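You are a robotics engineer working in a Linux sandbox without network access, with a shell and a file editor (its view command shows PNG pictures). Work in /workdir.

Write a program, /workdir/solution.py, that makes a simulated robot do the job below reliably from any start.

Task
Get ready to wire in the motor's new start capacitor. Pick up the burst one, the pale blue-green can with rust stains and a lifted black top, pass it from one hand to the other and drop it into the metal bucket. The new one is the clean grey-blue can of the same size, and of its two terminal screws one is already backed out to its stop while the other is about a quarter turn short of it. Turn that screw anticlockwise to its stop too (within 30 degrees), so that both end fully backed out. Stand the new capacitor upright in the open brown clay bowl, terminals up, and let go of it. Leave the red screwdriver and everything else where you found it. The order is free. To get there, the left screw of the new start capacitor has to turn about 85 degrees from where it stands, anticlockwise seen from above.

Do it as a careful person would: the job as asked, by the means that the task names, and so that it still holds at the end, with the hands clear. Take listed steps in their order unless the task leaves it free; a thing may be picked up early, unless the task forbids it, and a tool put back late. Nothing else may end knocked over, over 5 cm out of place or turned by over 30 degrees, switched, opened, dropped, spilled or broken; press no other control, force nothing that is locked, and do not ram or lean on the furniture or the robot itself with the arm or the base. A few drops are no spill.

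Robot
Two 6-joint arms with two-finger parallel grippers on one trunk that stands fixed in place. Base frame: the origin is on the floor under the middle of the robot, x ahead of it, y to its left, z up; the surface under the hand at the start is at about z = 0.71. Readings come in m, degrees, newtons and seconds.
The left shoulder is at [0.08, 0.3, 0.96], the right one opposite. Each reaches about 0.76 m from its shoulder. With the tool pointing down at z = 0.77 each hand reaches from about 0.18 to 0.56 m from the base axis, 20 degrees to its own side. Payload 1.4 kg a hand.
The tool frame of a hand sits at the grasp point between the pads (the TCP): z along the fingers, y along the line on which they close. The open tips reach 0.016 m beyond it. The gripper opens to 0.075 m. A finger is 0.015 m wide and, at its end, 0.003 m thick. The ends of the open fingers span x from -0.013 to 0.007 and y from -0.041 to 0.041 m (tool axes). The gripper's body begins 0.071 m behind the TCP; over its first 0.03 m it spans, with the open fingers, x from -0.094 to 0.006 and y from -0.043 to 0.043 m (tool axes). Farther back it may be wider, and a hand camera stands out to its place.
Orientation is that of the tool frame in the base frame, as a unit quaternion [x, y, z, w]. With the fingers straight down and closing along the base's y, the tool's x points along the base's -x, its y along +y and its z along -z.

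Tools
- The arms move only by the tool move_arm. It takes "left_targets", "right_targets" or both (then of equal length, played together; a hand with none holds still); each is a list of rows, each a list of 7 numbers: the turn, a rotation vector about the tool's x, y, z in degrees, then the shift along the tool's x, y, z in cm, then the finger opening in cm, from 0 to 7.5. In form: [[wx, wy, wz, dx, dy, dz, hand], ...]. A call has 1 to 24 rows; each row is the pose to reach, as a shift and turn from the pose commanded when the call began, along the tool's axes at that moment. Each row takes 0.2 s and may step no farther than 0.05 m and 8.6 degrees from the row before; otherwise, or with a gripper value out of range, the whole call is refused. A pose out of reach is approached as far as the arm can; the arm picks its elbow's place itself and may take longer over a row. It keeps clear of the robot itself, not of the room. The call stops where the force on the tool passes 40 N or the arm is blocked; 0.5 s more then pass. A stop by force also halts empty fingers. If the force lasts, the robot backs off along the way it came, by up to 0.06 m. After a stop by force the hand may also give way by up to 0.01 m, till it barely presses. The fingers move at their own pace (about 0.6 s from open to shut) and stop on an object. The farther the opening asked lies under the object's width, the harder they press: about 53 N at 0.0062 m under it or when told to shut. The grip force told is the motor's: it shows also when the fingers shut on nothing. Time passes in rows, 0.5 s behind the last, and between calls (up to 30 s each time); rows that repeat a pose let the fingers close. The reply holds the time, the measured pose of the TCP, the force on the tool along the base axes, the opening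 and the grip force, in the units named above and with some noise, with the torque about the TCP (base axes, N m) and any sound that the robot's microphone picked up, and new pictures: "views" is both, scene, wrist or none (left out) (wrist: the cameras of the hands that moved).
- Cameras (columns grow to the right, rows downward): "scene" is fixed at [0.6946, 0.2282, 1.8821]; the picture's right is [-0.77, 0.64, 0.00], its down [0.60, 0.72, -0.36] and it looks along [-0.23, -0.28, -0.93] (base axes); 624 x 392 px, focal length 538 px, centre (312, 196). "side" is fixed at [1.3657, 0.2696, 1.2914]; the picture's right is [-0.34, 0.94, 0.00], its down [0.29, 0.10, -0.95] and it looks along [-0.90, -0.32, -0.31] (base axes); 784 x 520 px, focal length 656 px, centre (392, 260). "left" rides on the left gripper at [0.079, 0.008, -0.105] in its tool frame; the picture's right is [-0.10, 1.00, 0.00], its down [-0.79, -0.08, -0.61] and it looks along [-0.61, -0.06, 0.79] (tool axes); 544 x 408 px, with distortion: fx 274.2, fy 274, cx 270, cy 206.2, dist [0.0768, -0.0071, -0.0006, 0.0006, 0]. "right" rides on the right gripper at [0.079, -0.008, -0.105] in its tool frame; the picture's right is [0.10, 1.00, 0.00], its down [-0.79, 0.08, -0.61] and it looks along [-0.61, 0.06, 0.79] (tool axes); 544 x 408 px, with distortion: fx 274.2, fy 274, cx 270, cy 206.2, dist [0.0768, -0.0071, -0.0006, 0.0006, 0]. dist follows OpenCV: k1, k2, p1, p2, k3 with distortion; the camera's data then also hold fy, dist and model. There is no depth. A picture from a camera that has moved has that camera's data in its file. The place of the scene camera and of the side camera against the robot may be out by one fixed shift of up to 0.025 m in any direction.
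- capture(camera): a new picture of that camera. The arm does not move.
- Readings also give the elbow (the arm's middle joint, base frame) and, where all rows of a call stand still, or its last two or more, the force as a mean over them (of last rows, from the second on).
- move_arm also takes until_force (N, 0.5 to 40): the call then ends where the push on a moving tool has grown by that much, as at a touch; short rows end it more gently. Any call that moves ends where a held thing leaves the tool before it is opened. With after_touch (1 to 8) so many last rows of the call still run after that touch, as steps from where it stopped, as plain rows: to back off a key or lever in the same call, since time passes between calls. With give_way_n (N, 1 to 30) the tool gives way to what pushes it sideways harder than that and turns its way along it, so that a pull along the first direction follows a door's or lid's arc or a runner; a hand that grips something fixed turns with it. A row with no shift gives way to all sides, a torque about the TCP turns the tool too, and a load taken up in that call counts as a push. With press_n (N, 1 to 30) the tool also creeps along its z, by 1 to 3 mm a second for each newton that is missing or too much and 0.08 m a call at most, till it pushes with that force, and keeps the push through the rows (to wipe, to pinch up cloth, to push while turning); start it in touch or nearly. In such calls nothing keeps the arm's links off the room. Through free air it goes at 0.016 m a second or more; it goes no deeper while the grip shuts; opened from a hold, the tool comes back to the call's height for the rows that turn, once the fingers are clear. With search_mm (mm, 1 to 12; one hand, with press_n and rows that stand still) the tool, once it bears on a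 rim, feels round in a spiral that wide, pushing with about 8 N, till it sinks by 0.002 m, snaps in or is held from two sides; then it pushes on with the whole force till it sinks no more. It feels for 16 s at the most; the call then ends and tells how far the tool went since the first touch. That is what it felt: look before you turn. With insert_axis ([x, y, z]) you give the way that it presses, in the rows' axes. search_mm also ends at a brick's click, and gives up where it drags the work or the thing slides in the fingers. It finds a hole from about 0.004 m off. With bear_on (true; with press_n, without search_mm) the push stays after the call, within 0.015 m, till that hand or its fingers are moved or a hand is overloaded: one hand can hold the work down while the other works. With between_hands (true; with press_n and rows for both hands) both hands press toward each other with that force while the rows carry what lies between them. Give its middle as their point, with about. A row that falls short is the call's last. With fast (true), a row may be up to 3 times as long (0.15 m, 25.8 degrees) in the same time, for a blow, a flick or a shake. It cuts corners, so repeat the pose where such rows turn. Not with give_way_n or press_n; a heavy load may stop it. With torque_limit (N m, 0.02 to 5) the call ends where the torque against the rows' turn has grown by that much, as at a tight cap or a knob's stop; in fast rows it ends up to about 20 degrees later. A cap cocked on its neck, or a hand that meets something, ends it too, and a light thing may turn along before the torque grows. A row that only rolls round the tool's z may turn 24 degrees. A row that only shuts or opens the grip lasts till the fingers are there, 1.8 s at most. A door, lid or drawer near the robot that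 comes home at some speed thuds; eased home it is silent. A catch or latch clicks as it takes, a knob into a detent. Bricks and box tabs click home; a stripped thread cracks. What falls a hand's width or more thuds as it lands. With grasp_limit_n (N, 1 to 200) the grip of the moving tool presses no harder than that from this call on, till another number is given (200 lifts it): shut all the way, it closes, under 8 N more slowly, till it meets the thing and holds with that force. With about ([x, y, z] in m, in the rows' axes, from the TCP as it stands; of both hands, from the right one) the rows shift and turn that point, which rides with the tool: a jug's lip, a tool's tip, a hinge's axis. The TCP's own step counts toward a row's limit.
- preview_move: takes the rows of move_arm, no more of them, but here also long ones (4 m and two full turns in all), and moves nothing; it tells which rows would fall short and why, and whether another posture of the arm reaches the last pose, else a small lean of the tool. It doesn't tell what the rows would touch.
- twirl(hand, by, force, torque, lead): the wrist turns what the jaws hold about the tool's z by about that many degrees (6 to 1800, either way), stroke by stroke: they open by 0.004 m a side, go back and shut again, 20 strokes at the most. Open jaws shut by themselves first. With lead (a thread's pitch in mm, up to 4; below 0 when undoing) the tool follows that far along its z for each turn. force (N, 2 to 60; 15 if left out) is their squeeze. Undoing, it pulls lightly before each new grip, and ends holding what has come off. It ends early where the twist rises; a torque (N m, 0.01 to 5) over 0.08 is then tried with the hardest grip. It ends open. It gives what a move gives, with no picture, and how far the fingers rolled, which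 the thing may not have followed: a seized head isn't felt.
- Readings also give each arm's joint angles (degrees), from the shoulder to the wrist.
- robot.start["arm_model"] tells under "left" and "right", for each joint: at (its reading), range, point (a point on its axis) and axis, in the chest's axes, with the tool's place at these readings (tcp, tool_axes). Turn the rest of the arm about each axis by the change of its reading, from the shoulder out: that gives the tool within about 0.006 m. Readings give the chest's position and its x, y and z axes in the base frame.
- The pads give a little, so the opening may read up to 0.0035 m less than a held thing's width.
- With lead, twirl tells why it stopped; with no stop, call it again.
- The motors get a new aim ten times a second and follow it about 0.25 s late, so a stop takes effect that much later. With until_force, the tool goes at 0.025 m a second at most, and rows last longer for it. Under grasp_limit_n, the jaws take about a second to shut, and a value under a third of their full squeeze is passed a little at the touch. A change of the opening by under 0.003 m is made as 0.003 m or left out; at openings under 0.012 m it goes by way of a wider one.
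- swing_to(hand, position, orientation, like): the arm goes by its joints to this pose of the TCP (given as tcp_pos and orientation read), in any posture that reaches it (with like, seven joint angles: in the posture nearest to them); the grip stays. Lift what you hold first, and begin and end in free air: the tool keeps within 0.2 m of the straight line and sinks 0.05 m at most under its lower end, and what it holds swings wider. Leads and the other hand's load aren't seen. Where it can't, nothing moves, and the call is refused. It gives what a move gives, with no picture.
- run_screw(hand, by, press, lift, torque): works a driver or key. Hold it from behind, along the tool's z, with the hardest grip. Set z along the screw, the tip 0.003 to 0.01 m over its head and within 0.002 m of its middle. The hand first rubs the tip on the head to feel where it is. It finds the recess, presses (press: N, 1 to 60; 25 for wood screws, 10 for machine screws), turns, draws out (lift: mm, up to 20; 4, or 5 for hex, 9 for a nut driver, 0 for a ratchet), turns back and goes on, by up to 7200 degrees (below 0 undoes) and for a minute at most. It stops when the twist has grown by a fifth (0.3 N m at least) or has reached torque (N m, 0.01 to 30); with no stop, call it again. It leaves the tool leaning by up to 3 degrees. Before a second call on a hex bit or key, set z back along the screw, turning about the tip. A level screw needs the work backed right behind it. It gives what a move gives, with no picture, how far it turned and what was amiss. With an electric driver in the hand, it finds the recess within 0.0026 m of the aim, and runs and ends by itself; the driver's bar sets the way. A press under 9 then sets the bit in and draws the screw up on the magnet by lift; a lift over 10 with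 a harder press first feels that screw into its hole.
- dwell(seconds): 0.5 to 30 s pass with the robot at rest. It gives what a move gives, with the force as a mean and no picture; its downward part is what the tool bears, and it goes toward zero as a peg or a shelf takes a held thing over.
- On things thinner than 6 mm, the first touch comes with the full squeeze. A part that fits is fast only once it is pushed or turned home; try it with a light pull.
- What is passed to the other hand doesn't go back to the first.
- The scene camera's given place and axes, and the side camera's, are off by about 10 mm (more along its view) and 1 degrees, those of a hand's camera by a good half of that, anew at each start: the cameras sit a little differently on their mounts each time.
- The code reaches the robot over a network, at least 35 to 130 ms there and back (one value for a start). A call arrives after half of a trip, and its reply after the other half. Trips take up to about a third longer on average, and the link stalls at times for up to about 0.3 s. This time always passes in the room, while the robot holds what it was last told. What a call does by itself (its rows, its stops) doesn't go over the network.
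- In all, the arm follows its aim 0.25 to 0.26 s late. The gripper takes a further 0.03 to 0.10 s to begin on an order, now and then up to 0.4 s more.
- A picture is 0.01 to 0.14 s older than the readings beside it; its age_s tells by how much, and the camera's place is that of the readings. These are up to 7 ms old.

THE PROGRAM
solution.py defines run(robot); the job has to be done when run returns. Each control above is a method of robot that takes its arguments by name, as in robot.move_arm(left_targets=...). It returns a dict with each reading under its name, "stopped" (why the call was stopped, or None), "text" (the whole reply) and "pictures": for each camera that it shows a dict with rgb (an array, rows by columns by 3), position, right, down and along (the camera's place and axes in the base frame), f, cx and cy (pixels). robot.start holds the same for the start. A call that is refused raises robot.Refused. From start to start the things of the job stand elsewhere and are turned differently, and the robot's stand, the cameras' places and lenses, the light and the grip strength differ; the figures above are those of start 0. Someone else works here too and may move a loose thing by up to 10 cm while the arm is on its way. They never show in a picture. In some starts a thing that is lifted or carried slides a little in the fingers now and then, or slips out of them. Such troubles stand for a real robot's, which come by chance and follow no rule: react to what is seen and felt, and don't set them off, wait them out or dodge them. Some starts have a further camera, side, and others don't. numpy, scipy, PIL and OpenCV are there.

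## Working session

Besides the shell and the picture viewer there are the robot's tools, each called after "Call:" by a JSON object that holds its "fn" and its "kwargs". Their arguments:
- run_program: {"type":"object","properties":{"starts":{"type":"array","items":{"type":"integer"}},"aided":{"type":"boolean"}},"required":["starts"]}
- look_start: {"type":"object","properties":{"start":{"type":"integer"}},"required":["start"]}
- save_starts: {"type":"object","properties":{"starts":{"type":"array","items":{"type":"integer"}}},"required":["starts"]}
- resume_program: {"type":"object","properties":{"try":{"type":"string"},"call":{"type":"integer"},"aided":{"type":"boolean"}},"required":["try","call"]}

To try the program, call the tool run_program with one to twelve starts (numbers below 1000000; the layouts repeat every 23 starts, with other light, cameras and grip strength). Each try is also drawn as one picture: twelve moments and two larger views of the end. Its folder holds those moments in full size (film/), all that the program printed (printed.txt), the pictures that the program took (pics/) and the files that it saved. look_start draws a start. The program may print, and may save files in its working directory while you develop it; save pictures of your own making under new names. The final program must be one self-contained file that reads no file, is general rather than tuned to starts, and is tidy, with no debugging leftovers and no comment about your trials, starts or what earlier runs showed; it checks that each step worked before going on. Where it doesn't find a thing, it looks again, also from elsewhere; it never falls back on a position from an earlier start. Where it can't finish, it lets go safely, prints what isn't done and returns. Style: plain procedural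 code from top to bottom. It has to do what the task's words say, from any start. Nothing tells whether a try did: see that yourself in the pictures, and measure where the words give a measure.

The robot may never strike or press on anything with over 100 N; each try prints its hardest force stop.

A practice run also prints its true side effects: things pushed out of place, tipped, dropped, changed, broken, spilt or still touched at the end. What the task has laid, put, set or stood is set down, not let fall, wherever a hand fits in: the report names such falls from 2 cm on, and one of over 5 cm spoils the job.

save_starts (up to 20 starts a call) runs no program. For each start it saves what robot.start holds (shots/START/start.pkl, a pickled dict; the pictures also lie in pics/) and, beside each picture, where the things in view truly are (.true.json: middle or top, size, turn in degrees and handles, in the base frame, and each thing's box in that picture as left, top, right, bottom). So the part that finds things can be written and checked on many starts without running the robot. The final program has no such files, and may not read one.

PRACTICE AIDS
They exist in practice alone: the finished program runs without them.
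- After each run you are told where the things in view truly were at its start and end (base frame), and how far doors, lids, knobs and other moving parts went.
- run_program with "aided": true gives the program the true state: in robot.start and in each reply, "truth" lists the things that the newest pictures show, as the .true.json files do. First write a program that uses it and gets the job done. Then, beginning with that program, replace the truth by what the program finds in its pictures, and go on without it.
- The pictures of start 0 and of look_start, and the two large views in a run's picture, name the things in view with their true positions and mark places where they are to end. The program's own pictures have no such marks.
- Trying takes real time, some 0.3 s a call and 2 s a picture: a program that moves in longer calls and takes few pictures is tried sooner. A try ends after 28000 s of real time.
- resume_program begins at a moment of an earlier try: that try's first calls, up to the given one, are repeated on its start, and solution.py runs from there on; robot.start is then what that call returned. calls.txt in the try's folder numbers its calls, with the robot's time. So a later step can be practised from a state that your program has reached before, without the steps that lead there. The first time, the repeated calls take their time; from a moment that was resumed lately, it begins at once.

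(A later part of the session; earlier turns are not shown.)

```bash
cd /workdir; cat dev/src/b.py
```

```text
# ---------------------------------------------------------------- cameras

def camera_pose(picture):
    return frame(picture["position"], [picture["right"], picture["down"], picture["along"]])


def project(cam, points):
    local = apply(inv(cam["pose"]), points)
    x, y = np.moveaxis(np.clip(local[..., :2] / np.maximum(local[..., 2:], 1e-3), -2, 2), -1, 0)
    k1, k2, p1, p2, k3 = cam["distortion"]
    r = x * x + y * y
    gain = 1 + r * (k1 + r * (k2 + r * k3))
    return cam["centre"] + cam["focal"] * np.stack(
        [x * gain + 2 * p1 * x * y + p2 * (r + 2 * x * x),
         y * gain + 2 * p2 * x * y + p1 * (r + 2 * y * y)], -1)


def sample(image, pixels):
    pixels = pixels.astype(np.float32)
    return cv2.remap(image, pixels[..., 0], pixels[..., 1], cv2.INTER_LINEAR, borderValue=0)


def visible(cam, pixels):
    return sample(cam["clear"], pixels) > 0.99


def cover(cam, points, margin, value=0):
    """Mark the part of the picture that these points span as hidden."""
    hull = cv2.convexHull(project(cam, points).round().astype(np.int32))
    cv2.fillConvexPoly(cam["clear"], hull, value)
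    cv2.polylines(cam["clear"], [hull], True, value, 2 * int(margin) + 1)


def view(job, name):
    """A new picture with its corrected camera, and the robot's own parts marked as hidden."""
    picture = job["robot"].capture(camera=name)["pictures"][name]
    rgb = np.asarray(picture["rgb"], np.float32)
    cam = {"pose": camera_pose(picture), "rgb": rgb, "log": np.log(rgb + 12),
           "clear": np.ones(rgb.shape[:2], np.float32),
           "focal": np.array([picture["f"], picture.get("fy", picture["f"])]),
           "centre": np.array([picture["cx"], picture["cy"]]),
           "distortion": picture.get("dist", np.zeros(5))}
    if name in HANDS:
        tool = cam["tool"] = cam["pose"] @ inv(job["mount"][name])
        cam["pose"] = shifted(tool[:3, :3] @ job["offset"][name]) @ cam["pose"]
        for finger in both_sides(FINGER, opening_of(job, name)):
            cover(cam, apply(tool, finger), 4)
        cam["clear"][int(project(cam, apply(tool, np.array([0.006, 0, -0.06])))[1]):] = 0
        return cam
    cam["pose"] = shifted(job["offset"][name]) @ cam["pose"]
    scale = cam["focal"][0] / (place(cam["pose"])[2] - 1.0)
    for hand in HANDS:
        tool, links, _ = forward(job["arm"][hand], joint_angles(job, hand))
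        for k in range(1, 5):
            cover(cam, links[k:k + 2], 0.05 * scale)
        for part in (both_sides(FINGER, opening_of(job, hand)), both_sides(PALM)):
            cover(cam, apply(tool, part.reshape(-1, 3)), 0.008 * scale)
        if job["held"][hand] is not None:
            cover(cam, apply(tool @ job["held"][hand], can_points(8)), 0.005 * scale)
    return cam


def find_fingertip(shade, pixel, span):
    """The topmost point of the dark finger within span of this pixel."""
    zoom = 4
    x, y = np.maximum(np.round(pixel).astype(int) - span, 0)
    window = cv2.resize(shade[y:y + 2 * span + 24, x:x + 2 * span], None, fx=zoom, fy=zoom,
                        interpolation=cv2.INTER_CUBIC)
    dark = window <= (1 + np.percentile(window, 3)) / 2
    _, parts, sizes, _ = cv2.connectedComponentsWithStats(dark.astype(np.uint8))
    rows, columns = np.nonzero(parts == sizes[1:, cv2.CC_STAT_AREA].argmax() + 1)
    top = rows < rows.min() + 2 * zoom
    return np.array([x, y]) + (np.array([columns[top].mean(), rows[top].mean()]) + 0.5) / zoom - 0.5


def calibrate(job, hand):
    """Find where the hand's camera really sits, from the fingertips at two openings."""
    for spot in BARE_SPOTS[hand]:
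        tool = pointing(spot, heading(outwards(job, hand, spot)), 0)
        if not reachable(job, hand, [tool]):
            continue
        travel(job, hand, tool)
        shots = []
        for opening in (OPEN, 0.016):
            tips = both_sides(FINGERTIP, set_grip(job, hand, opening))
            cam = view(job, hand)
            shots.append((cam, apply(cam["tool"], tips), cam["rgb"].mean(2) + 5))
        set_grip(job, hand, OPEN)
        found, shift = [], 0
        for (cam, tips, grey), (_, _, other), span in zip(shots, shots[::-1], (45, 16)):
            change = grey / other / np.median((grey / other)[:140])
            shade = np.minimum(np.maximum(change, grey / np.median(grey[100:150])), 1)
            found.append([find_fingertip(shade, pixel + shift, span) for pixel in project(cam, tips)])
            shift = np.mean(found[-1] - project(cam, tips), 0)

        def miss(x):
            return np.ravel([project(dict(cam, pose=shifted(cam["tool"][:3, :3] @ x[:3] / 1000)
                                          @ cam["pose"] @ turned(UP * x[3])), tips) - pixels
                             for (cam, tips, _), pixels in zip(shots, found)])

        fit = least_squares(miss, np.zeros(4))
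        trace("calibrate", hand, fit.x, fit.fun)
        if np.abs(fit.fun).max() < 1.2 and norm(fit.x[:3]) < 35:
            job["offset"][hand] = job["offset"][hand] + fit.x[:3] / 1000
            return
    raise RuntimeError(f"the {hand} camera can't make out its fingertips")


# ---------------------------------------------------------------- fitting shapes to pictures

def vertex(before, at, after):
    """Where the parabola through three samples peaks, from the middle one."""
    return np.clip(0.5 * (before - after) / np.minimum(before - 2 * at + after, -1e-6), -1, 1)


def normals(pixels):
    along = unit(np.roll(pixels, -1, 0) - np.roll(pixels, 1, 0))
    return np.c_[along[:, 1], -along[:, 0]]


def find_edges(cam, pixels, across, span, blue, contrast):
    """The best edge within span pixels across each point: its place, if found, if in sight.

    An edge scores by how much bluer its inside is and by its plain contrast, with these weights.
    """
    steps = np.arange(-span - 2, span + 2.1, 0.5)
    lines = pixels[:, None] + steps[:, None] * across[:, None]
    along = across[:, None, ::-1] * [1, -1]
    colours = sum(sample(cam["log"], lines + k * along) for k in (-1.5, -0.5, 0.5, 1.5)) / 4
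    colours = (colours[:, :-2] + colours[:, 1:-1] + colours[:, 2:]) / 3
    change = colours[:, :-4] - colours[:, 4:]
    clear = visible(cam, lines)
    score = blue * (change[..., 2] - change[..., 0]) + contrast * np.minimum(norm(change, axis=2), 1)
    score *= clear[:, :-6] & clear[:, 6:]
    best = (score * np.exp(-0.2 * (steps[3:-3] / span) ** 2)).argmax(1).clip(1, score.shape[1] - 2)
    before, at, after = (score[np.arange(len(best)), best + k] for k in (-1, 0, 1))
    offset = steps[best + 3] + 0.5 * vertex(before, at, after)
    in_sight = clear[:, np.abs(steps) < 2.6].all(1)
    return pixels + offset[:, None] * across, in_sight & (at > 0.04), in_sight


def adjust(cam, pose, points, pixels, across, slack):
    """Move the pose so that its points fall on the pixels, measured along across."""
    def moved(x):
        return shifted(x[:3] / 100) @ pose @ turned(x[3:] * 6)

    def miss(x):
        return ((project(cam, apply(moved(x), points)) - pixels) * across).sum(1)

    x = np.zeros(6)
    rates = np.array([miss(probe / 100) - miss(x) for probe in np.eye(6)]).T * 100
    for _ in range(8):
        off = miss(x)
        weighted = rates.T / (slack ** 2 + off ** 2)
        x -= np.linalg.solve(weighted @ rates + np.eye(6), weighted @ off + x)
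    return moved(x), np.abs(miss(x))


def can_outline(cam, can):
    """Points of the can that lie on its outline, their pixels and the outward directions."""
    points = can_points(72)
    local = apply(inv(cam["pose"]) @ can, points)
    flat = local[:, :2] / np.maximum(local[:, 2:], 1e-3)
    hull = cv2.convexHull(flat.astype(np.float32), returnPoints=False)[:, 0]
    corners = points[np.r_[hull, hull[0]]]
    way = np.r_[0, np.cumsum(norm(np.diff(corners, axis=0), axis=1))]
    even = np.linspace(0, way[-1], 120, endpoint=False)
    points = np.stack([np.interp(even, way, corners[:, k]) for k in range(3)], 1)
    pixels = project(cam, apply(can, points))
    return points, pixels, normals(pixels)


def fit_outline(cam, can, spans):
    """Fit the can to its outline. Gives its pose and the share of the outline that agrees."""
    for span in spans:
        points, pixels, across = can_outline(cam, can)
        edges, found, in_sight = find_edges(cam, pixels, across, span, 1, 0.12 if span < 8 else 0)
        if found.sum() < 20:
            return can, 0
        can, miss = adjust(cam, can, points[found], edges[found], across[found], max(span / 4, 0.7))
    return can, (miss < 1.2).sum() / max(in_sight.sum(), 50)


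def best_fit(cam, can):
    """Fit the outline from close by and from afar, and give the best fit."""
    fits = [fit_outline(cam, can, (6, 3, 2))]
    if fits[0][1] < 0.9:
        fits += [fit_outline(cam, can @ shifted([x, 0, 0]), (20, 12, 6, 3, 2)) for x in (0, -0.014, 0.014)]
    return max(fits, key=lambda fit: fit[1])


def fit_rim(cam, pose, radii):
    """Fit a rim's two edges. Gives its pose and the share of them that agrees."""
    points = np.concatenate([circle(radius, 60) for radius in radii])
    for span in (3, 3, 2, 2):
        pixels = project(cam, apply(pose, points))
        across = np.r_[normals(pixels[:60]), normals(pixels[60:])]
        edges, found, in_sight = find_edges(cam, pixels, across, span, 0, 0.6)
        if found.sum() < 30:
            return pose, 0
        pose, miss = adjust(cam, pose, points[found], edges[found], across[found], 0.7)
    return pose, (miss < 0.8).sum() / max(in_sight.sum(), 80)


def label_ink():
    """The whole label, unrolled: rows run round the can, columns along it."""
    packed = np.frombuffer(zlib.decompress(base64.b85decode(LABEL)), np.uint8)
    block = ((packed[:, None] >> np.array([6, 4, 2, 0])) & 3).reshape(96, 76).astype(np.float32)
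    first, second, upper = (np.pad(block / 3, ((0, 0), (k, 78 - k))) for k in (0, 1, 78))
    return cv2.GaussianBlur((first + second) / 2 + upper, (0, 0), 0.7)


def label_point(row, column):
    angle, x = np.broadcast_arrays((row - 47.5) * LABEL_ARC, LABEL_START + LABEL_CELL * column)
    return np.stack([x, CAN_RADIUS * np.sin(angle), CAN_RADIUS * np.cos(angle)], -1)


def unroll(cam, can, rows, columns):
    """The ink seen on the can's side, over the label and so many cells beyond; where it's seen."""
    points = label_point(np.arange(-rows, 96 + rows)[:, None], np.arange(-columns, 154 + columns))
    pixels = project(cam, apply(can, points))
    eye = place(inv(can) @ cam["pose"])
    facing = (unit(points * [0, 1, 1]) * unit(eye - points)).sum(-1)
    seen = (facing > 0.3) & visible(cam, pixels) & (np.abs(points[..., 0] + 0.0035) < 0.042)
    grey = sample(cam["rgb"], pixels)[..., 1]
    paper = cv2.morphologyEx(cv2.blur(grey, (2, 2)), cv2.MORPH_CLOSE, np.ones((1, 23)))
    return np.clip(1 - grey / (cv2.blur(paper, (15, 1)) + 5), 0, 1) * seen, seen


def match_label(cam, can, label):
    """Look for the label all round the can. Gives the best likeness and the pose that it means."""
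    rows, columns = 157, 24
    ink, seen = unroll(cam, can, rows, columns)
    ink, label = cv2.GaussianBlur(ink, (0, 0), 1.3) * seen, cv2.GaussianBlur(label, (0, 0), 1.3)
    seen, ones = seen.astype(np.float32), np.ones_like(label)

    def sums(a, b):
        return cv2.matchTemplate(a, b, cv2.TM_CCORR)

    count, a, b = sums(seen, ones) + 1, sums(ink, ones), sums(seen, label)
    spread = (sums(ink * ink, ones) - a * a / count) * (sums(seen, label * label) - b * b / count)
    likeness = (sums(ink, label) - a * b / count) / np.sqrt(np.maximum(spread, 1))
    likeness *= np.sqrt(np.clip(count / 4000, 0, 1))
    row, column = np.unravel_index(likeness.argmax(), likeness.shape)
    return likeness[row, column], (can @ shifted([(column - columns) * LABEL_CELL, 0, 0])
                                   @ turned([np.degrees((rows - row) * LABEL_ARC), 0, 0]))


def label_marks(cam, can, label, span):
    """Points of the label and the pixels where the print round them is found."""
    ink, seen = unroll(cam, can, span, span)
    points, found, size = [], [], 24
    for row, column in itertools.product(range(0, 73, 12), range(0, 131, 13)):
        patch = label[row:row + size, column:column + size]
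        if patch.std() < 0.06 or seen[row + span:, column + span:][:size, :size].mean() < 0.99:
            continue
        window = ink[row:row + size + 2 * span, column:column + size + 2 * span]
        score = cv2.matchTemplate(window, patch, cv2.TM_CCOEFF_NORMED)
        i, j = np.unravel_index(score.argmax(), score.shape)
        if score[i, j] > 0.55 and 0 < i < 2 * span and 0 < j < 2 * span:
            middle = np.array([row, column]) + (size - 1) / 2
            off = [i + vertex(*score[i - 1:i + 2, j]), j + vertex(*score[i, j - 1:j + 2])]
            points.append(label_point(*middle))
            found.append(label_point(*(middle + off - span)))
    return np.reshape(points, (-1, 3)), project(cam, apply(can, np.reshape(found, (-1, 3))))


def read_label(cam, can):
    """The new can's exact pose from its label, either way round, or None if it doesn't show."""
    label = label_ink()
    likeness, can = max((match_label(cam, can @ turned(UP * flip), label) for flip in (0, 180)),
                        key=lambda match: match[0])
    if likeness < 0.55:
        trace("label unlike", likeness)
        return None
    for span in (6, 4, 3):
        marks, pixels = label_marks(cam, can, label, span)
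        if len(marks) < 12:
            trace("label few marks", likeness, len(marks))
            return None
        points, outline, across = can_outline(cam, can)
        edges, found, _ = find_edges(cam, outline, across, 3, 1, 0.12)
        can, miss = adjust(cam, can, np.r_[marks, marks, points[found]],
                           np.r_[pixels, pixels, edges[found]],
                           np.r_[np.repeat(np.eye(2), len(marks), 0), 0.3 * across[found]], 0.3)
    trace("label", likeness, len(marks), np.median(miss[:2 * len(marks)]))
    return can if np.median(miss[:2 * len(marks)]) < 0.2 else None


def without_label(cam, can):
    """The can's pose with its label turned away.

    The end with the terminals is the uneven one, and print at one edge shows the way to the label.
    """
    eye = place(cam["pose"]) - place(can)
    can = frame_along(place(can), can[:3, 0] * np.sign(can[:3, 0] @ eye), eye)
    end = np.array([circle(radius, 16)[:, ::-1] + [x, 0, 0]
                    for radius in (0.004, 0.008, 0.012) for x in (0.05, 0.054, 0.058)])
    pixels = project(cam, apply(can, end))
    greys = sample(cam["log"], pixels).mean(2)[visible(cam, pixels)]
    trace("end", len(greys), np.ptp(np.percentile(greys, (5, 90))) if len(greys) else 0)
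    if len(greys) < 50 or np.ptp(np.percentile(greys, (5, 90))) < 0.55:
        can = can @ turned(UP * 180)
    inked = (unroll(cam, can, 16, 0)[0] > 0.15).sum(1)
    trace("inked", inked[:64].sum(), inked[64:].sum())
    return can @ turned([120 if inked[:64].sum() > inked[64:].sum() + 25 else -120, 0, 0])


def slot_angle(cam, can):
    """How far the left screw's slot is from lying along the can, and how clearly it shows."""
    angles = np.arange(-90, 90, 5)
    strip = np.stack(np.meshgrid(np.linspace(-0.0024, 0.0024, 9), np.arange(-8, 9) * 0.0003, [0]),
                     -1)[:, :, 0]
    depths = []
    for angle in angles:
        points = apply(can @ shifted(LEFT_SCREW) @ turned(UP * angle), strip)
        grey = sample(cam["log"], project(cam, points)).mean(2)
        depths.append(np.percentile((grey[:-8] + grey[8:]) / 2 - grey[4:-4], 30, axis=1).max())
    return angles[np.argmax(depths)], max(depths)


# ---------------------------------------------------------------- finding things

def from_above(cam, height):
    pixels = project(cam, np.dstack([GRID, np.full(GRID.shape[:2], height)]))
    return sample(cam["log"], pixels), visible(cam, pixels)


def filtered(image, kernel):
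    return cv2.filter2D(image.astype(np.float32), -1, kernel.astype(np.float32),
                        borderType=cv2.BORDER_CONSTANT)


def bench_colour(cam):
    colours, seen = from_above(cam, TABLE)
    near = seen & (GRID[..., 0] > 0.28) & (GRID[..., 0] < 0.8) & (np.abs(GRID[..., 1]) < 0.4)
    colours = colours[near & (colours.max(2) < GLARE)]
    if len(colours) < 50:
        return np.median(cam["log"], (0, 1))
    return np.median(colours[colours[:, 1] >= np.median(colours[:, 1])], 0)


def find_rim(cam, height, radii, near, within=0.125):
    """The best rim of this size: how much of it is an edge, and its pose."""
    colours, seen = from_above(cam, height)
    seen = cv2.erode(seen.astype(np.float32), np.ones((4, 4)))
    gx, gy = np.gradient(cv2.GaussianBlur(colours, (0, 0), 0.6), axis=(0, 1))
    weight = seen / ((gx * gx + gy * gy).sum(2) + 0.004)
    cells = int(radii[1] / CELL) + 3
    x, y = np.mgrid[-cells:cells + 1, -cells:cells + 1] * CELL
    ring = sum(np.exp(-0.5 * ((np.hypot(x, y) - radius) / 0.003) ** 2) for radius in radii)
    ring, twice = ring / ring.sum(), 2 * np.arctan2(y, x)
    score = (filtered((gx * gx - gy * gy).sum(2) * weight, ring * np.cos(twice))
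             + filtered(2 * (gx * gy).sum(2) * weight, ring * np.sin(twice)))
    score /= np.maximum(filtered(seen, ring), 0.85 if near is None else 0.6)
    if near is not None:
        score *= norm(GRID - place(near)[:2], axis=2) < within
    i, j = np.array(np.unravel_index(score[1:-1, 1:-1].argmax(), np.subtract(score.shape, 2))) + 1
    off = CELL * np.array([vertex(*score[i - 1:i + 2, j]), vertex(*score[i, j - 1:j + 2])])
    return score[i, j], shifted(np.r_[GRID[i, j] + off, height])


def blue_patches(cam, count):
    """The poses of lying cans that would best explain the bluish patches on the bench."""
    colours, seen = from_above(cam, TABLE + 0.032)
    colours = colours - bench_colour(cam)
    blue = (np.clip(colours[..., 2] - colours[..., 0], 0, 0.35)
            * np.clip((colours[..., 1] + 0.9) / 0.4, 0, 1) * seen)
    x, y = np.mgrid[-22:23, -22:23] * CELL
    yaws, scores = np.arange(0, 180, 15), []
    for yaw in np.radians(yaws):
        u, v = np.abs([x * np.cos(yaw) + y * np.sin(yaw), y * np.cos(yaw) - x * np.sin(yaw)])
        inner = (u < 0.046) & (v < 0.022)
        outer = (u < 0.075) & (v < 0.046) & ((u > 0.058) | (v > 0.03))
        scores.append(filtered(blue, inner / inner.sum() - outer / outer.sum()))
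    best, yaw, cans = np.max(scores, 0) * (GRID[..., 0] < 0.86), yaws[np.argmax(scores, 0)], []
    while len(cans) < count and best.max() > 0.05:
        cell = np.unravel_index(best.argmax(), best.shape)
        cans.append(shifted(np.r_[GRID[cell], TABLE + CAN_RADIUS]) @ turned(UP * yaw[cell]))
        best[norm(GRID - GRID[cell], axis=2) < 0.045] = 0
    return cans


def can_tint(cam, can):
    """How much bluer and how much greener than the bench the can is."""
    facing = frame_along(place(can), can[:3, 0], place(cam["pose"]) - place(can))
    spots = np.stack(np.meshgrid(np.linspace(-0.04, 0.04, 17), np.linspace(-0.015, 0.015, 7), [0.02]),
                     -1)[:, :, 0]
    pixels = project(cam, apply(facing, spots))
    colours = sample(cam["log"], pixels)[visible(cam, pixels)]
    colours = colours[colours.max(1) < GLARE] - bench_colour(cam)
    if len(colours) < 10:
        return 0.0, 0.0
    blue, green = colours @ [-1, 0, 1], colours @ [-0.5, 1, -0.5]
    paint = blue >= np.median(blue)
    return np.median(blue[paint]), np.median(green[paint])


def upright(position):
    return frame_along(np.r_[position[:2], TABLE + CAN_HALF], UP, [-1, 0, 0])


def identify(job, cam, name, can):
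    """The full pose of this fitted can if it is the named one, else None."""
    blue, green = can_tint(cam, can)
    labelled = read_label(cam, can)
    trace("identify", name, blue, green, labelled is not None)
    if labelled is not None:
        return labelled if name == "new" else None
    looks_burst = green > 0.025 and not job["binned"]
    return without_label(cam, can) if blue > 0.08 and looks_burst == (name == "burst") else None


def lying(can):
    return abs(can[2, 0]) < 0.25 and place(can)[2] < TABLE + 0.045


def in_bowl(job, can):
    return norm((place(can) - place(job["seen"]["bowl"]))[:2]) < 0.04


def settled(job, can):
    """The can's pose, let down on the bench or the bowl's floor, and put level if it lies."""
    if lying(can):
        can = frame_along(place(can), can[:3, 0] * [1, 1, 0], can[:3, 2])
    floor = RIMS["bowl"][0] - BOWL_DEPTH if in_bowl(job, can) else TABLE
    return lifted(can, np.clip(floor - apply(can, can_points(24))[:, 2].min(), -0.02, 0.02))


def view_past_bowl(job, hand):
    """A picture from the hand in which the bowl's near wall is marked as hiding what is behind it."""
    cam, bowl = view(job, hand), job["seen"]["bowl"]
    clear, (height, (inner, outer)) = cam["clear"].copy(), RIMS["bowl"]
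    if apply(inv(cam["pose"]), place(bowl))[2] > 0.1:
        cover(cam, apply(bowl, np.r_[circle(outer, 24), circle(0.045, 24) - UP * (height - TABLE)]), 0)
        cover(cam, apply(bowl, circle(inner - 0.004, 24)), 0, value=1)
        cam["clear"] *= clear
    return cam


def measure_can(job, name, guess):
    """The named can's pose as the right hand's camera sees it, near the guess, or None."""
    cam = view_past_bowl(job, "right")
    patches = blue_patches(cam, 3)
    fits = [best_fit(cam, start) for start in [guess] + patches + [upright(place(p)) for p in patches]]
    fits = [(can, share, norm(place(can) - place(guess))) for can, share in fits]
    for can, share, away in sorted(fits, key=lambda fit: 3 * fit[2] - fit[1]):
        could_rest = lying(can) or abs(can[2, 0]) > 0.96 or in_bowl(job, can)
        if share > (0.62 if could_rest else 0.85) and away < 0.25 and -0.01 < place(can)[2] - TABLE < 0.11:
            trace("outline", name, place(guess), place(can), share)
            can = identify(job, cam, name, can)
            if can is not None:
                return can
    return None


def track_can(job, hand, can):
    """The can's pose by a closer look; if its outline is vague, that only centres the fingers."""
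    cam = view_past_bowl(job, hand)
    now, share = best_fit(cam, can)
    shift, across = place(now) - place(can), cam["tool"][:3, 1]
    trace("track", share, shift, now[:3, 0] @ can[:3, 0])
    if share < 0.5 or norm(shift) > 0.035:
        if in_bowl(job, can):
            return can
        raise RuntimeError("the can isn't where it was")
    if share < 0.85 or now[:3, 0] @ can[:3, 0] < 0.95:
        return shifted(across * (shift @ across)) @ can
    return frame_along(place(now), now[:3, 0], can[:3, 2])


def measure_held(job, hand):
    """Bring up to date how the can sits between the fingers."""
    if not holds_can(job, hand):
        raise RuntimeError(f"the {hand} hand doesn't hold the can")
    cam = view(job, hand)
    held = job["held"][hand]
    starts = [cam["tool"] @ turned([0, pivot, 0]) @ held for pivot in (0, 12, -12)]
    for start, spans in itertools.product(starts, ((6, 3, 2), (24, 12, 6, 3, 2))):
        can, share = fit_outline(cam, start, spans)
        labelled = read_label(cam, can) if job["holding"] == "new" else None
        now = inv(cam["tool"]) @ (can if labelled is None else labelled)
        between_pads = abs(place(now)[1]) < 0.005 and abs(now[1, 0]) < 0.12
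        trace("held", hand, share, place(now), now[:3, 0], place(held), held[:3, 0])
        if between_pads and now[:3, 0] @ held[:3, 0] > 0.5 and (share > 0.6 or labelled is not None):
            job["held"][hand] = now
            return


def measure_offered(job, guess, side):
    """The pose of the can in the right hand as the left hand's camera sees it, or None.

    The errors of both arms add up here, so the search is wide.
    """
    cam = view(job, "left")
    shifts = itertools.product((0, -0.018, 0.018, -0.036, 0.036), repeat=2)
    fits = [fit_outline(cam, shifted(cam["pose"][:3, :2] @ shift) @ guess, (20, 12, 6, 3, 2))
            for shift in shifts]
    can = max(fits, key=lambda fit: fit[1] - 2 * norm(place(fit[0]) - place(guess)))[0]
    can = frame_along(place(can), can[:3, 0], guess[:3, 2])
    for finger in both_sides(FINGER, 2 * CAN_RADIUS):
        cover(cam, apply(can @ inv(side), finger), 0)
    can, share = best_fit(cam, can)
    trace("taking", place(can), can[:3, 0], place(guess), share)
    if share < 0.5 or norm(place(can) - place(guess)) > 0.06 or can[:3, 0] @ guess[:3, 0] < 0.9:
        return None
    return frame_along(place(can), can[:3, 0], guess[:3, 2])


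def sight_rim(job, name, near):
    """Look for the bowl or the bucket with the scene camera. Tells whether it showed clearly."""
    cam = view(job, "scene")
    score, rim = find_rim(cam, *RIMS[name], near)
    trace("sight", name, score, place(rim))
    if score > 0.43:
        job["seen"][name], job["sighting"][name] = rim, cam
    return score > 0.43


def then_and_now(job, name, radii):
    """Colours on circles in a rim, at its last sighting and now, and where both are in sight."""
    cams = job["sighting"][name], view(job, "scene")
    rings = np.array([circle(radius, 120) for radius in radii])
    pixels = project(cams[0], apply(job["seen"][name], rings))
    then, now = (sample(cam["log"], pixels) for cam in cams)
    return then, now, visible(cams[0], pixels) & visible(cams[1], pixels)


def still_there(job, name):
    """Whether as much of the bowl or the bucket as the arm leaves in sight looks as it did."""
    inner, outer = RIMS[name][1]
    *colours, seen = then_and_now(job, name, np.arange(inner - 0.01, outer + 0.006, 0.002))
    seen = seen[2:] & seen[:-2]
    then, now = (unit(np.clip(c[2:] - c[:-2], -0.4, 0.4)[seen].ravel()) for c in colours)
    trace("still", name, seen.mean(), then @ now)
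    return seen.mean() < 0.05 or then @ now > 0.7


def bucket_has_filled(job):
    """Whether a dark patch of about a can's size has turned up inside the bucket."""
    then, now, seen = then_and_now(job, "bucket", 0.12 * np.sqrt(np.linspace(0.01, 1, 50)))
    darker = (then - now).mean(2)[seen]
    trace("filled", seen.mean(), (darker > np.median(darker) + 0.3).sum())
    return seen.any() and (darker > np.median(darker) + 0.3).sum() > 60


def survey_rim(job, name):
    """Find the bowl or the bucket near where it was; else move the arms aside and look all over."""
    if name not in job["seen"] or not sight_rim(job, name, job["seen"][name]):
        for hand in HANDS:
            park(job, hand)
        if not any(sight_rim(job, name, near) for near in (job["seen"].get(name), None)):
            raise RuntimeError(f"the {name} can't be seen")
    return job["seen"][name]


def survey_cans(job, name, least_share=0.7):
    """Where the scene camera sees cans lying, the most like the named one first."""
    cam = view(job, "scene")
    if "bucket" in job["seen"]:
        cover(cam, apply(job["seen"]["bucket"], np.r_[circle(0.145, 24), circle(0.1, 24) - UP * 0.26]), 1)
    ranked = []
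    for can in blue_patches(cam, 6):
        share, (blue, green) = fit_outline(cam, can, (3, 2, 2))[1], can_tint(cam, can)
        trace("patch", place(can), share, blue, green)
        if share > least_share and blue > 0.12:
            ranked.append((share - 15 * abs(green - (0.036 if name == "burst" else 0.005)), can))
    return [can for _, can in sorted(ranked, key=lambda entry: -entry[0])]
```

```bash
cd /workdir; cat dev/src/c.py
```

```text
def look_at_can(job, name, guess):
    """Hold the right hand's camera over the guess, and give the named can's pose or None."""
    yaw = heading(outwards(job, "right", place(guess)))
    poses = (pointing(place(guess), yaw, pitch) @ shifted([distance / 3 - 0.04, 0, -distance])
             for pitch in (15, 25, 35, 45, 60) for distance in (0.12, 0.16, 0.2, 0.24))
    pose = first_reachable(job, "right", poses)
    if pose is None or not succeeds(travel, job, "right", pose):
        return None
    return measure_can(job, name, guess)


def find_can(job, name):
    """Look for the can where it last was, then from the scene camera, then all over the bench."""
    def guesses():
        if name in job["seen"]:
            yield job["seen"][name]
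            job["seen"].pop(name)
        park(job, "right")
        yield from survey_cans(job, name)[:3]
        for x, y in itertools.product((0.37, 0.52, 0.67), (-0.38, -0.2, -0.02, 0.16)):
            yield shifted([x, y, TABLE + CAN_RADIUS])

    for guess in guesses():
        can = look_at_can(job, name, guess)
        if can is not None and norm(place(can) - place(guess)) > 0.03:
            can = look_at_can(job, name, can)
        if can is not None:
            job["seen"] = {other: pose for other, pose in job["seen"].items()
                           if other in RIMS or norm(place(pose) - place(can)) > 0.04}
            job["seen"][name] = settled(job, can)
            trace("found", name, place(can), can[:3, 0], can[:3, 2])
            return job["seen"][name]
    raise RuntimeError(f"the {name} can isn't to be found")


def measure_bowl(job):
    """Find the bowl with the right hand's camera, and put the scene camera right by it."""
    before, (height, radii) = survey_rim(job, "bowl"), RIMS["bowl"]
    yaw = heading(outwards(job, "right", place(before)))
    poses = (backed(pointing(place(before), yaw, pitch), distance)
             for distance in (0.14, 0.2, 0.26) for pitch in (35, 45, 55))
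    for pose in poses:
        if not reachable(job, "right", [pose]):
            continue
        travel(job, "right", pose)
        cam = view(job, "right")
        rims = (find_rim(cam, height + 0.012 * k, radii, before)[1] for k in (0, -1, 1, -2, 2))
        rim, share = max((fit_rim(cam, rim, radii) for rim in rims), key=lambda fit: fit[1])
        trace("bowl", place(rim), rim[:3, 2], share)
        if share > 0.5:
            break
    else:
        raise RuntimeError("the hand's camera can't make out the bowl")
    hand = place(cam["tool"])
    centre = hand + apply(turn_onto(rim[:3, 2], UP), place(rim) - hand)
    park(job, "right")
    if norm(place(survey_rim(job, "bowl")) - place(before)) > 0.008:
        raise RuntimeError("the bowl was moved")
    trace("bowl centre", centre, centre - place(job["seen"]["bowl"]))
    job["offset"]["scene"] += (centre - place(job["seen"]["bowl"])) * [1, 1, 0]


# ---------------------------------------------------------------- handling cans

def facing_hand(job, hand, can):
    """The can's frame, rolled until its z points to where the hand comes from."""
    side = UP if lying(can) else 0.3 * UP - outwards(job, hand, place(can))
    return frame_along(place(can), can[:3, 0], side)


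def facing_palm(held):
    """The frame of a can in the tool's, rolled until its z points to the palm."""
    return frame_along(place(held), held[:3, 0], -UP)


def roll_from(reference, can):
    return heading((inv(reference) @ can)[1:3, 1])


def grasp_at(along, pitch, roll=0, flip=0):
    """A tool pose in a can's frame: so far along it, leaning along it by pitch, round it by roll."""
    tool = turned([roll, 0, 0]) @ turned(UP * flip) @ pointing([along, 0, 0], 0, pitch)
    return backed(tool, 0.002 + 0.0003 * min(abs(roll), 20))


def first_grasp(job, hand, name, grasps):
    """The first of the grasps that brush other things least, with reach to spare if there is one."""
    can = facing_hand(job, hand, job["seen"][name])
    for brush, elbow, grasp in itertools.product((0, 0.008, 0.02), (EASY_ELBOW, BENT_ELBOW), grasps):
        tools = [can @ grasp, backed(can @ grasp, 0.09)]
        if reachable(job, hand, tools, 0.066, elbow, targets=[name], brush=brush):
            return grasp
    return None


def any_grasp(job, hand, name):
    """A grasp round the middle, from the label's side as far as the bench allows."""
    can = job["seen"][name]
    label = np.clip(roll_from(facing_hand(job, hand, can), can), -20, 20) * (name == "new")
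    pitches = (10, 25, 40, 55, 70, -10, -25, -40)
    grasps = (grasp_at(along, pitch, roll, flip) @ turned(UP * twist)
              for twist in (0, 20, -20) for along in (0, 0.03, -0.03) for flip in (0, 180)
              for roll in (label, 0, 20, -20) for pitch in pitches)
    return first_grasp(job, hand, name, grasps)


def close_on(job, hand, can):
    """Shut the fingers on the can, which they draw square between them."""
    set_grip(job, hand, 0)
    if not holds_can(job, hand):
        raise RuntimeError(f"the {hand} hand missed the can")
    held = inv(tool_pose(job, hand)) @ can
    job["held"][hand] = frame_along(place(held) * [1, 0, 1], held[:3, 0] * [1, 0, 1], held[:3, 2])


def pick_up(job, hand, name, grasp):
    """Take the can from where it was last seen, looking at it twice more on the way down."""
    if grasp is None:
        raise RuntimeError(f"the {hand} hand can't get at the {name} can")
    can = job["seen"][name]
    set_grip(job, hand, OPEN if abs(grasp[2, 1]) < 0.1 else 0.066)
    travel(job, hand, backed(facing_hand(job, hand, can) @ grasp, 0.09))
    for distance in (0.045, 0):
        can = track_can(job, hand, can)
        reach(job, hand, backed(facing_hand(job, hand, can) @ grasp, distance))
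    close_on(job, hand, can)
    job["holding"] = name
    del job["seen"][name]
    rise(job, hand, 0.055)
    measure_held(job, hand)


def lay_down(job, hand):
    """Lay the held can on a free spot, as nearly label up and pointing ahead as the hand can."""
    name, held = job["holding"], job["held"][hand]
    side = facing_palm(held)
    tilt = np.clip(-roll_from(side, held), -20, 20) * (name == "new")
    tools = (shifted(WORK_SPOT + [0, y, 0]) @ turned(UP * (WORK_YAW + way * yaw))
             @ turned([roll, 0, 0]) @ inv(side)
             for yaw in range(0, 181, 15) for way in (1, -1) for y in (0, 0.09, 0.18)
             for roll in (tilt, tilt / 2, 0))
    tool = first_reachable(job, hand, tools, 0.06, opening=0.06, load=held)
    if tool is None:
        raise RuntimeError(f"there is no free spot for the {name} can")
    travel(job, hand, lifted(tool, 0.035))
    lower(job, hand, tool)
    let_go(job, hand, 0.062)
    job["seen"][name] = settled(job, tool_pose(job, hand) @ held)
    back_off(job, hand, 0.07)
    set_grip(job, hand, OPEN)


def arrange(job, name, plan):
    """Lay the can, just found, afresh until plan(job) gives a way to go on with it."""
    for _ in range(8):
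        way = plan(job)
        if way is not None:
            return way
        pick_up(job, "right", name, any_grasp(job, "right", name))
        lay_down(job, "right")
        find_can(job, name)
    raise RuntimeError(f"the {name} can won't lie as it is needed")


# ---------------------------------------------------------------- the burst can

def meeting_for(job, side):
    """Where the can should be for the hands to meet, when the right one holds it like this."""
    for berth, (spot, yaw) in itertools.product((0.05, 0.035, 0.025), MEETINGS):
        can = shifted(spot) @ turned(UP * yaw)
        giver, taker = can @ turned([GIVING_ROLL, 0, 0]) @ inv(side), can @ taking_grasp(side)
        if (reachable(job, "right", [giver, backed(giver, 0.08)], targets=["burst"])
                and reachable(job, "left", [taker, backed(taker, 0.11)], targets=["burst"], berth=berth)):
            return can
    return None


def taking_grasp(side):
    """The left hand's grasp, across the right one's and well along the can from it."""
    along = max(place(inv(side))[0] - 0.052, -0.036)
    return turned([TAKING_ROLL, 0, 0]) @ pointing([along, 0, 0], 180, -5)


def passing_grasp(job):
    grasps = (grasp_at(0.028, pitch, 0, flip) for pitch in (10, 18, 25) for flip in (0, 180))
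    return first_grasp(job, "right", "burst", grasps)


def pass_can(job):
    """Pick the burst can up by its far half and hand its near half to the left hand."""
    if job["held"]["right"] is not None:
        lay_down(job, "right")
    find_can(job, "burst")
    pick_up(job, "right", "burst", arrange(job, "burst", passing_grasp))
    held = job["held"]["right"]
    if held[0, 0] > 0:
        held = job["held"]["right"] = held @ turned(UP * 180)
    can = meeting_for(job, facing_palm(held))
    if can is None:
        raise RuntimeError("there is no room for the hands to meet")
    travel(job, "right", can @ turned([GIVING_ROLL, 0, 0]) @ inv(facing_palm(held)))
    travel(job, "left", backed(can @ taking_grasp(facing_palm(held)), 0.11))
    measure_held(job, "right")
    side = facing_palm(job["held"]["right"])
    if place(inv(side))[0] < 0.012:
        raise RuntimeError("the can has slid, so that too little of it is free")
    can = tool_pose(job, "right") @ side
    for distance in (0.07, 0.035, 0):
        can = measure_offered(job, can, side)
        if can is None or not holds_can(job, "right"):
            raise RuntimeError("the left hand doesn't see the can in the right one")
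        grasp = frame_along(place(can), can[:3, 0], UP) @ taking_grasp(side)
        reach(job, "left", backed(grasp, distance), 0.015)
    close_on(job, "left", can)
    let_go(job, "right")
    job["passed"] = True
    back_off(job, "right", 0.08)
    park(job, "right")


def in_bucket(job):
    """Whether the burst can left the hand over the bucket and shows in it, or not on the bench."""
    last = job["seen"].get("burst")
    if last is None or norm((place(last) - place(job["seen"]["bucket"]))[:2]) > RIMS["bucket"][1][1]:
        return False
    job["binned"] = bucket_has_filled(job) or len(survey_cans(job, "burst", 0.87)) < 2
    del job["seen"]["burst"]
    return job["binned"]


def bin_burst_can(job):
    """Get the burst can into the left hand by way of the right one, and drop it into the bucket."""
    if job["passed"] and job["held"]["left"] is None:
        if in_bucket(job):
            return
        find_can(job, "burst")
        park(job, "right")
        grasp = any_grasp(job, "left", "burst")
        if grasp is not None:
            pick_up(job, "left", "burst", grasp)
    if job["held"]["left"] is None:
        survey_rim(job, "bucket")
        pass_can(job)
    measure_held(job, "left")
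    mouth = place(survey_rim(job, "bucket"))
    out, held = outwards(job, "left", mouth), job["held"]["left"]
    tools = (pointing(mouth - short * out + UP * height, heading(out), pitch) @ shifted(-place(held))
             for short in (0, 0.02, 0.04) for height in (0.085, 0.11, 0.14) for pitch in range(15, 91, 15))
    tool = first_reachable(job, "left", tools, 0.015, load=held)
    if tool is None:
        raise RuntimeError("the bucket is out of reach")
    travel(job, "left", lifted(tool, 0.015))
    if not still_there(job, "bucket"):
        raise RuntimeError("the bucket isn't where it was")
    if not holds_can(job, "left"):
        raise RuntimeError("the can slipped out on the way to the bucket")
    let_go(job, "left")
    job["seen"]["burst"] = shifted(mouth)
    park(job, "left")
    if not in_bucket(job):
        raise RuntimeError("the burst can is still on the bench")


# ---------------------------------------------------------------- the new can

def on_screw(can, lift=0.0, turn=0.0):
    """The tool pose with the fingertips on either side of the left screw's head."""
    return can @ pointing(LEFT_SCREW + UP * lift, SCREW_YAW + turn, 0) @ shifted(-PINCH)


def screw_in_reach(job):
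    can = job["seen"]["new"]
    tools = [on_screw(can, 0.045)] + [on_screw(can, 0.005, turn) for turn in (0, 35, 70, 110)]
    suits = lying(can) and can[2, 2] > 0.9 and reachable(job, "right", tools, 0.014, targets=["new"])
    return can if suits else None


def track_label(job, can, hold=None):
    """Read the new can's pose afresh: where it was, or where a tool with this hold has taken it.

    Gives it with the camera that saw it.
    """
    cam = view(job, "right")
    guesses = [can] if hold is None else [can, cam["tool"] @ inv(hold)]
    for refit, guess in itertools.product((False, True), guesses):
        now = read_label(cam, best_fit(cam, guess)[0] if refit else guess)
        if now is not None and norm(place(now) - place(guess)) < 0.025:
            return now, cam
    raise RuntimeError("the new can isn't where it was")


def pinch_screw(job, can):
    """Find the way down by the camera and shut the fingertips on the screw's head.

    Each correction comes down anew from above, so that the joints' friction acts the same way.
    """
    set_grip(job, "right", 0.0115)
    travel(job, "right", on_screw(can, 0.045))
    can, cam = track_label(job, can)
    for lift, tolerance in ((0.025, 0.005), (0.008, 0.002), (0, [0.002, 0.002, 0.0009])):
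        for _ in range(7):
            miss = inv(cam["tool"]) @ on_screw(can, lift)
            trace("servo", lift, 1000 * place(miss), turn_between(np.eye(4), miss))
            if (np.abs(place(miss)) < tolerance).all():
                break
            aim = job["aim"]["right"] @ miss
            follow(job, "right", [backed(aim, 0.018)] * 2 + [aim], 0.007, rest=2)
            can, cam = track_label(job, can)
        else:
            raise RuntimeError("the fingertips don't settle over the screw")
    width = set_grip(job, "right", 0, force=30)
    trace("pinch", width)
    if not 0.0045 < width < 0.0075:
        raise RuntimeError("the fingertips missed the screw's head")
    return can


def turn_screw(job):
    """Turn the left screw with the fingertips until it takes the can along, which is its stop."""
    if job["held"]["right"] is not None:
        lay_down(job, "right")
    find_can(job, "new")
    start, cam = track_label(job, pinch_screw(job, arrange(job, "new", screw_in_reach)))
    can, hold, stroke, followed = start, inv(start) @ cam["tool"], 0, False
    while stroke < 107 and not followed and opening_of(job, "right") > 0.0045:
        step = min(np.clip((100 - job["turned"]) / 2.5, 7, 20), 112 - stroke)
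        pivot = job["aim"]["right"] @ shifted(PINCH)
        follow(job, "right", [pivot @ turned(UP * -angle) @ shifted(-PINCH)
                              for angle in np.linspace(0, step, 6)[1:]], rest=2)
        can, cam = track_label(job, can, hold)
        stroke += step
        job["turned"] -= turn_between(hold, inv(can) @ cam["tool"])[2]
        hold, followed = inv(can) @ cam["tool"], turn_between(start, can)[2] > 5
        trace("turn", job["turned"], turn_between(start, can), opening_of(job, "right"))
    set_grip(job, "right", 0.013)
    follow(job, "right", [backed(job["aim"]["right"], 0.05)], 0.008, rest=2)
    can, cam = track_label(job, can)
    job["seen"]["new"] = settled(job, can)
    set_grip(job, "right", OPEN)
    slot, depth = slot_angle(cam, can)
    trace("slot", slot, depth, job["turned"])
    job["signs of stop"] += int(followed) + int(abs(slot) <= 15 and depth > 0.12)
    if job["signs of stop"] < (1 if job["turned"] > 75 else 3):
        raise RuntimeError("the screw doesn't show yet that it is at its stop")


def clear_of_can(tool):
    return lifted(backed(tool, 0.06), 0.015)


def standing_pose(job, held):
    """The tool pose that stands the held can in the bowl, or None; how far off the middle it is.

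    The can may lean a little as it is set down, since it rights itself.
    """
    floor = place(job["seen"]["bowl"]) - UP * BOWL_DEPTH
    out = outwards(job, "right", floor)
    for short, lean, swing in itertools.product((0, 0.005, 0.01, 0.015), (0, 3, -3, 6), (0, 15, -15)):
        can = turned(UP * swing) @ frame_along(np.zeros(3), UP, -out) @ turned([0, lean, 0])
        tool = shifted(floor - short * out + UP * CAN_HALF) @ can @ inv(facing_palm(held))
        tools = [tool, lifted(tool, BOWL_DEPTH + 0.05), clear_of_can(tool)]
        if reachable(job, "right", tools, targets=["bowl", "new"]):
            return tool, short + 0.001 * abs(lean)
    return None, np.inf


def standing_grasp(job):
    """A grasp near the top with which the hand can stand the can nearest the bowl's middle."""
    grasps = [backed(grasp_at(0.03, pitch), 0.002) for pitch in (-18, -14, -10)]
    costs = [standing_pose(job, inv(grasp))[1] for grasp in grasps]
    if min(costs) == np.inf:
        raise RuntimeError("the bowl is out of reach")
    order = [k for k in np.argsort(costs, kind="stable") if costs[k] < np.inf]
    return first_grasp(job, "right", "new", [grasps[k] for k in order])


def stands_in_bowl(job):
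    """Whether the scene camera, or else the hand's, shows the new can upright in the bowl."""
    park(job, "right")
    bowl = survey_rim(job, "bowl")
    trace("top", find_rim(job["sighting"]["bowl"], *STANDING_TOP, bowl, 0.028)[0])
    if find_rim(job["sighting"]["bowl"], *STANDING_TOP, bowl, 0.028)[0] > 0.52:
        return True
    can = find_can(job, "new")
    trace("stands", place(can) - place(bowl), can[:3, 0])
    return in_bowl(job, can) and can[2, 0] > np.cos(np.radians(14))


def over_bowl(job):
    """The pose that stands the can in the bowl, by a new look at how it is held."""
    measure_held(job, "right")
    tool = standing_pose(job, job["held"]["right"])[0]
    if tool is None:
        lay_down(job, "right")
        raise RuntimeError("the bowl can't be reached with this hold")
    return tool


def stand_new_can(job):
    """Stand the new can in the bowl, terminals up, and see that it stays so."""
    if job["set down"] and stands_in_bowl(job):
        return
    job["set down"] = False
    if job["held"]["right"] is not None and job["holding"] != "new":
        lay_down(job, "right")
    if job["held"]["right"] is None:
        find_can(job, "new")
        survey_rim(job, "bowl")
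        pick_up(job, "right", "new", arrange(job, "new", standing_grasp))
    survey_rim(job, "bowl")
    travel(job, "right", lifted(over_bowl(job), BOWL_DEPTH + 0.05))
    tool = over_bowl(job)
    follow(job, "right", [corrected(job, "right", lifted(tool, BOWL_DEPTH + 0.02))], 0.01, rest=2)
    if not still_there(job, "bowl"):
        raise RuntimeError("the bowl isn't where it was")
    lower(job, "right", over_bowl(job))
    can = tool_pose(job, "right") @ job["held"]["right"]
    let_go(job, "right")
    job["seen"]["new"], job["set down"] = can, True
    follow(job, "right", [clear_of_can(job["aim"]["right"])], 0.012, rest=2)
    if not stands_in_bowl(job):
        raise RuntimeError("the new can doesn't stand in the bowl")


# ---------------------------------------------------------------- the job

def leave_bucket(job):
    """Lift the left hand, which may start in or by the bucket, straight up over the rim's height."""
    aim = job["aim"]["left"]
    if place(aim)[2] < 0.96:
        aim = lifted(aim, 0.96 - place(aim)[2])
        follow(job, "left", [aim, lifted(aim, 0.09) @ turned([0, -25, 0])], 0.02)


def get_ready(job):
    """Lift the hands clear, find everything and put the cameras right."""
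    if "bucket" not in job["seen"]:
        leave_bucket(job)
    survey_rim(job, "bucket")
    calibrate(job, "right")
    measure_bowl(job)
    survey_rim(job, "bucket")
    survey_rim(job, "bowl")
    job["seen"].update(zip(("burst", "new"), survey_cans(job, "burst")))
    calibrate(job, "left")
    park(job, "left")


def free_hand(job, hand):
    """Note where a lost can should be, open the fingers and back away from what they are at."""
    if job["held"][hand] is not None:
        x, y, _ = apply(tool_pose(job, hand), place(job["held"][hand]))
        job["seen"][job["holding"]] = shifted([x, y, TABLE + CAN_RADIUS])
        job["held"][hand] = None
    if job["grip"][hand] == 0:
        set_grip(job, hand, min(OPEN, opening_of(job, hand) + 0.007))
    away = backed(job["aim"][hand], 0.06)
    if place(away)[2] < 0.92 and reachable(job, hand, [away], targets=job["seen"]):
        back_off(job, hand, 0.06)
    set_grip(job, hand, OPEN)


def succeeds(step, job, *arguments):
    try:
        step(job, *arguments)
    except (RuntimeError, job["robot"].Refused) as mishap:
        print(f"{step.__name__}: {mishap}")
        return False
    return True


def recover(job):
    """After a mishap: keep hold of a can that is still held, and free and park the empty hands."""
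    for hand in HANDS:
        if job["held"][hand] is not None and holds_can(job, hand):
            succeeds(measure_held, job, hand)
        else:
            succeeds(free_hand, job, hand)
            succeeds(park, job, hand)


def put_down(job):
    for hand in HANDS:
        if job["held"][hand] is not None:
            lay_down(job, hand)
        park(job, hand)


def attempt(job, step, tries):
    """Do a step, beginning it again after each mishap. Tells whether it got done."""
    for _ in range(tries):
        if succeeds(step, job):
            return True
        recover(job)
    return False


def run(robot):
    start = robot.start
    job = {"robot": robot, "reply": start, "seen": {}, "sighting": {}, "holding": None,
           "passed": False, "binned": False, "turned": 0, "signs of stop": 0, "set down": False,
           "held": dict.fromkeys(HANDS), "grip": dict.fromkeys(HANDS, OPEN),
           "arm": {hand: arm_model(start, hand) for hand in HANDS},
           "offset": {name: np.zeros(3) for name in (*HANDS, "scene")}}
    job["aim"] = {hand: tool_pose(job, hand) for hand in HANDS}
    job["mount"] = {hand: inv(job["aim"][hand]) @ camera_pose(start["pictures"][hand])
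                    for hand in HANDS}
    ready = attempt(job, get_ready, 4)
    for step, outcome in ((bin_burst_can, "the burst capacitor is in the bucket"),
                          (turn_screw, "the new capacitor's left screw is backed out"),
                          (stand_new_can, "the new capacitor stands in the bowl")):
        if ready and attempt(job, step, TRIES):
            print("Done:", outcome)
        else:
            print("NOT done:", outcome)
            attempt(job, put_down, 3)
    attempt(job, put_down, 3)
```

```bash
cd /workdir; cat dev/src/dev.py dev/build.py dev/slip.txt dev/ed.py
```

```text
# ---- development only
import pickle, sys, traceback, builtins
np.set_printoptions(precision=4, suppress=True, linewidth=220)
LOG, COUNT, TRUTH, SPY, LINES = [], [0], [None], [False], []
def note(*a): LINES.append(' '.join(str(x) for x in a))
def print(*a):
    note(*a); builtins.print(*a)
def trace(*a): note('   ', *[round(float(x), 4) if isinstance(x, (float, np.floating)) else x for x in a])
_view, _run, _follow = view, run, follow
def view(job, name):
    cam = _view(job, name)
    keep = {k: v for k, v in cam.items() if k != 'log'}
    keep['rgb'] = cam['rgb'].astype(np.uint8); keep['clear'] = cam['clear'].astype(np.uint8)
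    state = {k: pickle.loads(pickle.dumps(v)) for k, v in job.items() if k not in ('robot', 'reply', 'sighting')}
    state['sighting'] = {k: c['id'] for k, c in job['sighting'].items()}; cam['id'] = len(LOG)
    state['reply'] = {k: v for k, v in job['reply'].items() if k != 'pictures'}
    LOG.append((name, keep, state, TRUTH[0]))
    note(f'  view {len(LOG) - 1} {name} (call {COUNT[0]})')
    return cam
class Spy:
    def __init__(s, r): s.r, s.start, s.Refused = r, r.start, r.Refused
    def capture(s, **k):
        COUNT[0] += 1; rep = s.r.capture(**k); TRUTH[0] = rep.get('truth'); return rep
    def move_arm(s, **k):
        COUNT[0] += 1; rep = s.r.move_arm(**k)
        extra = [l for l in rep['text'].split('\n') if not l.startswith(('clock', 'left_', 'right_', 'chest', 'right joints', 'left joints', 'stops so far'))]
        if extra: note('  TEXT', ' | '.join(extra)[:330])
        return rep
def follow(job, hand, path, *a, **k):
    who = sys._getframe(1).f_code.co_name + '<' + sys._getframe(2).f_code.co_name
    try: return _follow(job, hand, path, *a, **k)
    finally:
        r = job['reply']; t = tool_pose(job, hand)
        note(f"  {COUNT[0]} t{r['clock']} {hand[0]} {who} p", place(t).round(3), 'err', (1000 * (place(t) - place(job['aim'][hand]))).round(0), turn_between(job['aim'][hand], t).round(1), 'F', r[hand + '_wrist_force'], 'o', r[hand + '_opening'], 'q', joint_angles(job, hand).round(0))
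        if SPY[0]:
            view(job, 'scene')
            th = TRUTH[0]['things'] if isinstance(TRUTH[0], dict) else TRUTH[0]
            if job['held'][hand] is not None:
                c = t @ job['held'][hand]; note('      est', place(c), c[:3, 0])
            for x in th or []:
                if x['name'] in ('new start capacitor', 'clay bowl'): note('      TRUE', x['name'], x['centre'], x['yaw'], x['tilt'], x['foot_top_z'])
def run(robot):
    try: _run(Spy(robot))
    except Exception: print(traceback.format_exc())
    finally:
        pickle.dump(LOG, open('log.pkl', 'wb')); open('trace.txt', 'w').write('\n'.join(LINES) + '\n')
import sys,re,textwrap
def source(final):
    s=''.join(open(f'/workdir/dev/src/{k}.py').read() for k in 'abc')
    lab=open('/workdir/dev/label.b85').read().strip()
    s=s.replace('@LABEL@','\n'.join('    "%s"'%lab[i:i+90] for i in range(0,len(lab),90)))
    if final: return re.sub(r'(?m)^ *trace\(.*\n','',s)
    return s+open('/workdir/dev/src/dev.py').read()
if __name__=='__main__':
    final='final' in sys.argv
    s=source(final)
    for a in sys.argv[1:]:
        if a.endswith('.py'): s+=open(a).read()
    if 'resume' in sys.argv:
        import pickle,base64,glob
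        k=sys.argv.index('resume'); run,vid,code=sys.argv[k+1:k+4]
        d=sorted(glob.glob(f'/workdir/runs/{run}*'))[0]
        st=pickle.load(open(d+'/log.pkl','rb'))[int(vid)][2]
        print('call', re.search(rf'view {vid} \w+ \(call (\d+)',open(d+('/trace.txt' if glob.glob(d+'/trace.txt') else '/printed.txt')).read()).group(1), d)
        sys.path.insert(0,'/workdir/dev'); from sheet import load; L=load(run)
        import zlib
        st['sighting']={k:dict(L[i][1],id=0) for k,i in st.get('sighting',{}).items()}; st.setdefault('set down',False)
        s+=f"\nimport zlib\ndef _run(robot):\n    job=pickle.loads(zlib.decompress(base64.b64decode({base64.b64encode(zlib.compress(pickle.dumps(st)))!r}))); job['robot']=robot\n    for c in job['sighting'].values(): c['rgb']=c['rgb'].astype(np.float32); c['log']=np.log(c['rgb']+12); c['clear']=c['clear'].astype(np.float32)\n"+textwrap.indent(code,'    ')+'\n'
    open('/workdir/solution.py','w').write(s); print(len(s.splitlines()),'lines')
    open('/workdir/dev/sol.py','w').write(source(False))
def slip(hand):
    job['robot'].move_arm(**{hand+'_targets':[[0,0,0,0,0,0,6.2]]*5})
    job['reply']=job['robot'].move_arm(**{hand+'_targets':[[0,0,0,0,0,0,0]]*5})
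def sub(f,a,b,n=1):
    f='/workdir/dev/src/'+f
    s=open(f).read(); assert s.count(a)==n,(f,a,s.count(a)); open(f,'w').write(s.replace(a,b))
```

```bash
cd /workdir; python3 dev/build.py
```

```text
1569 lines
```

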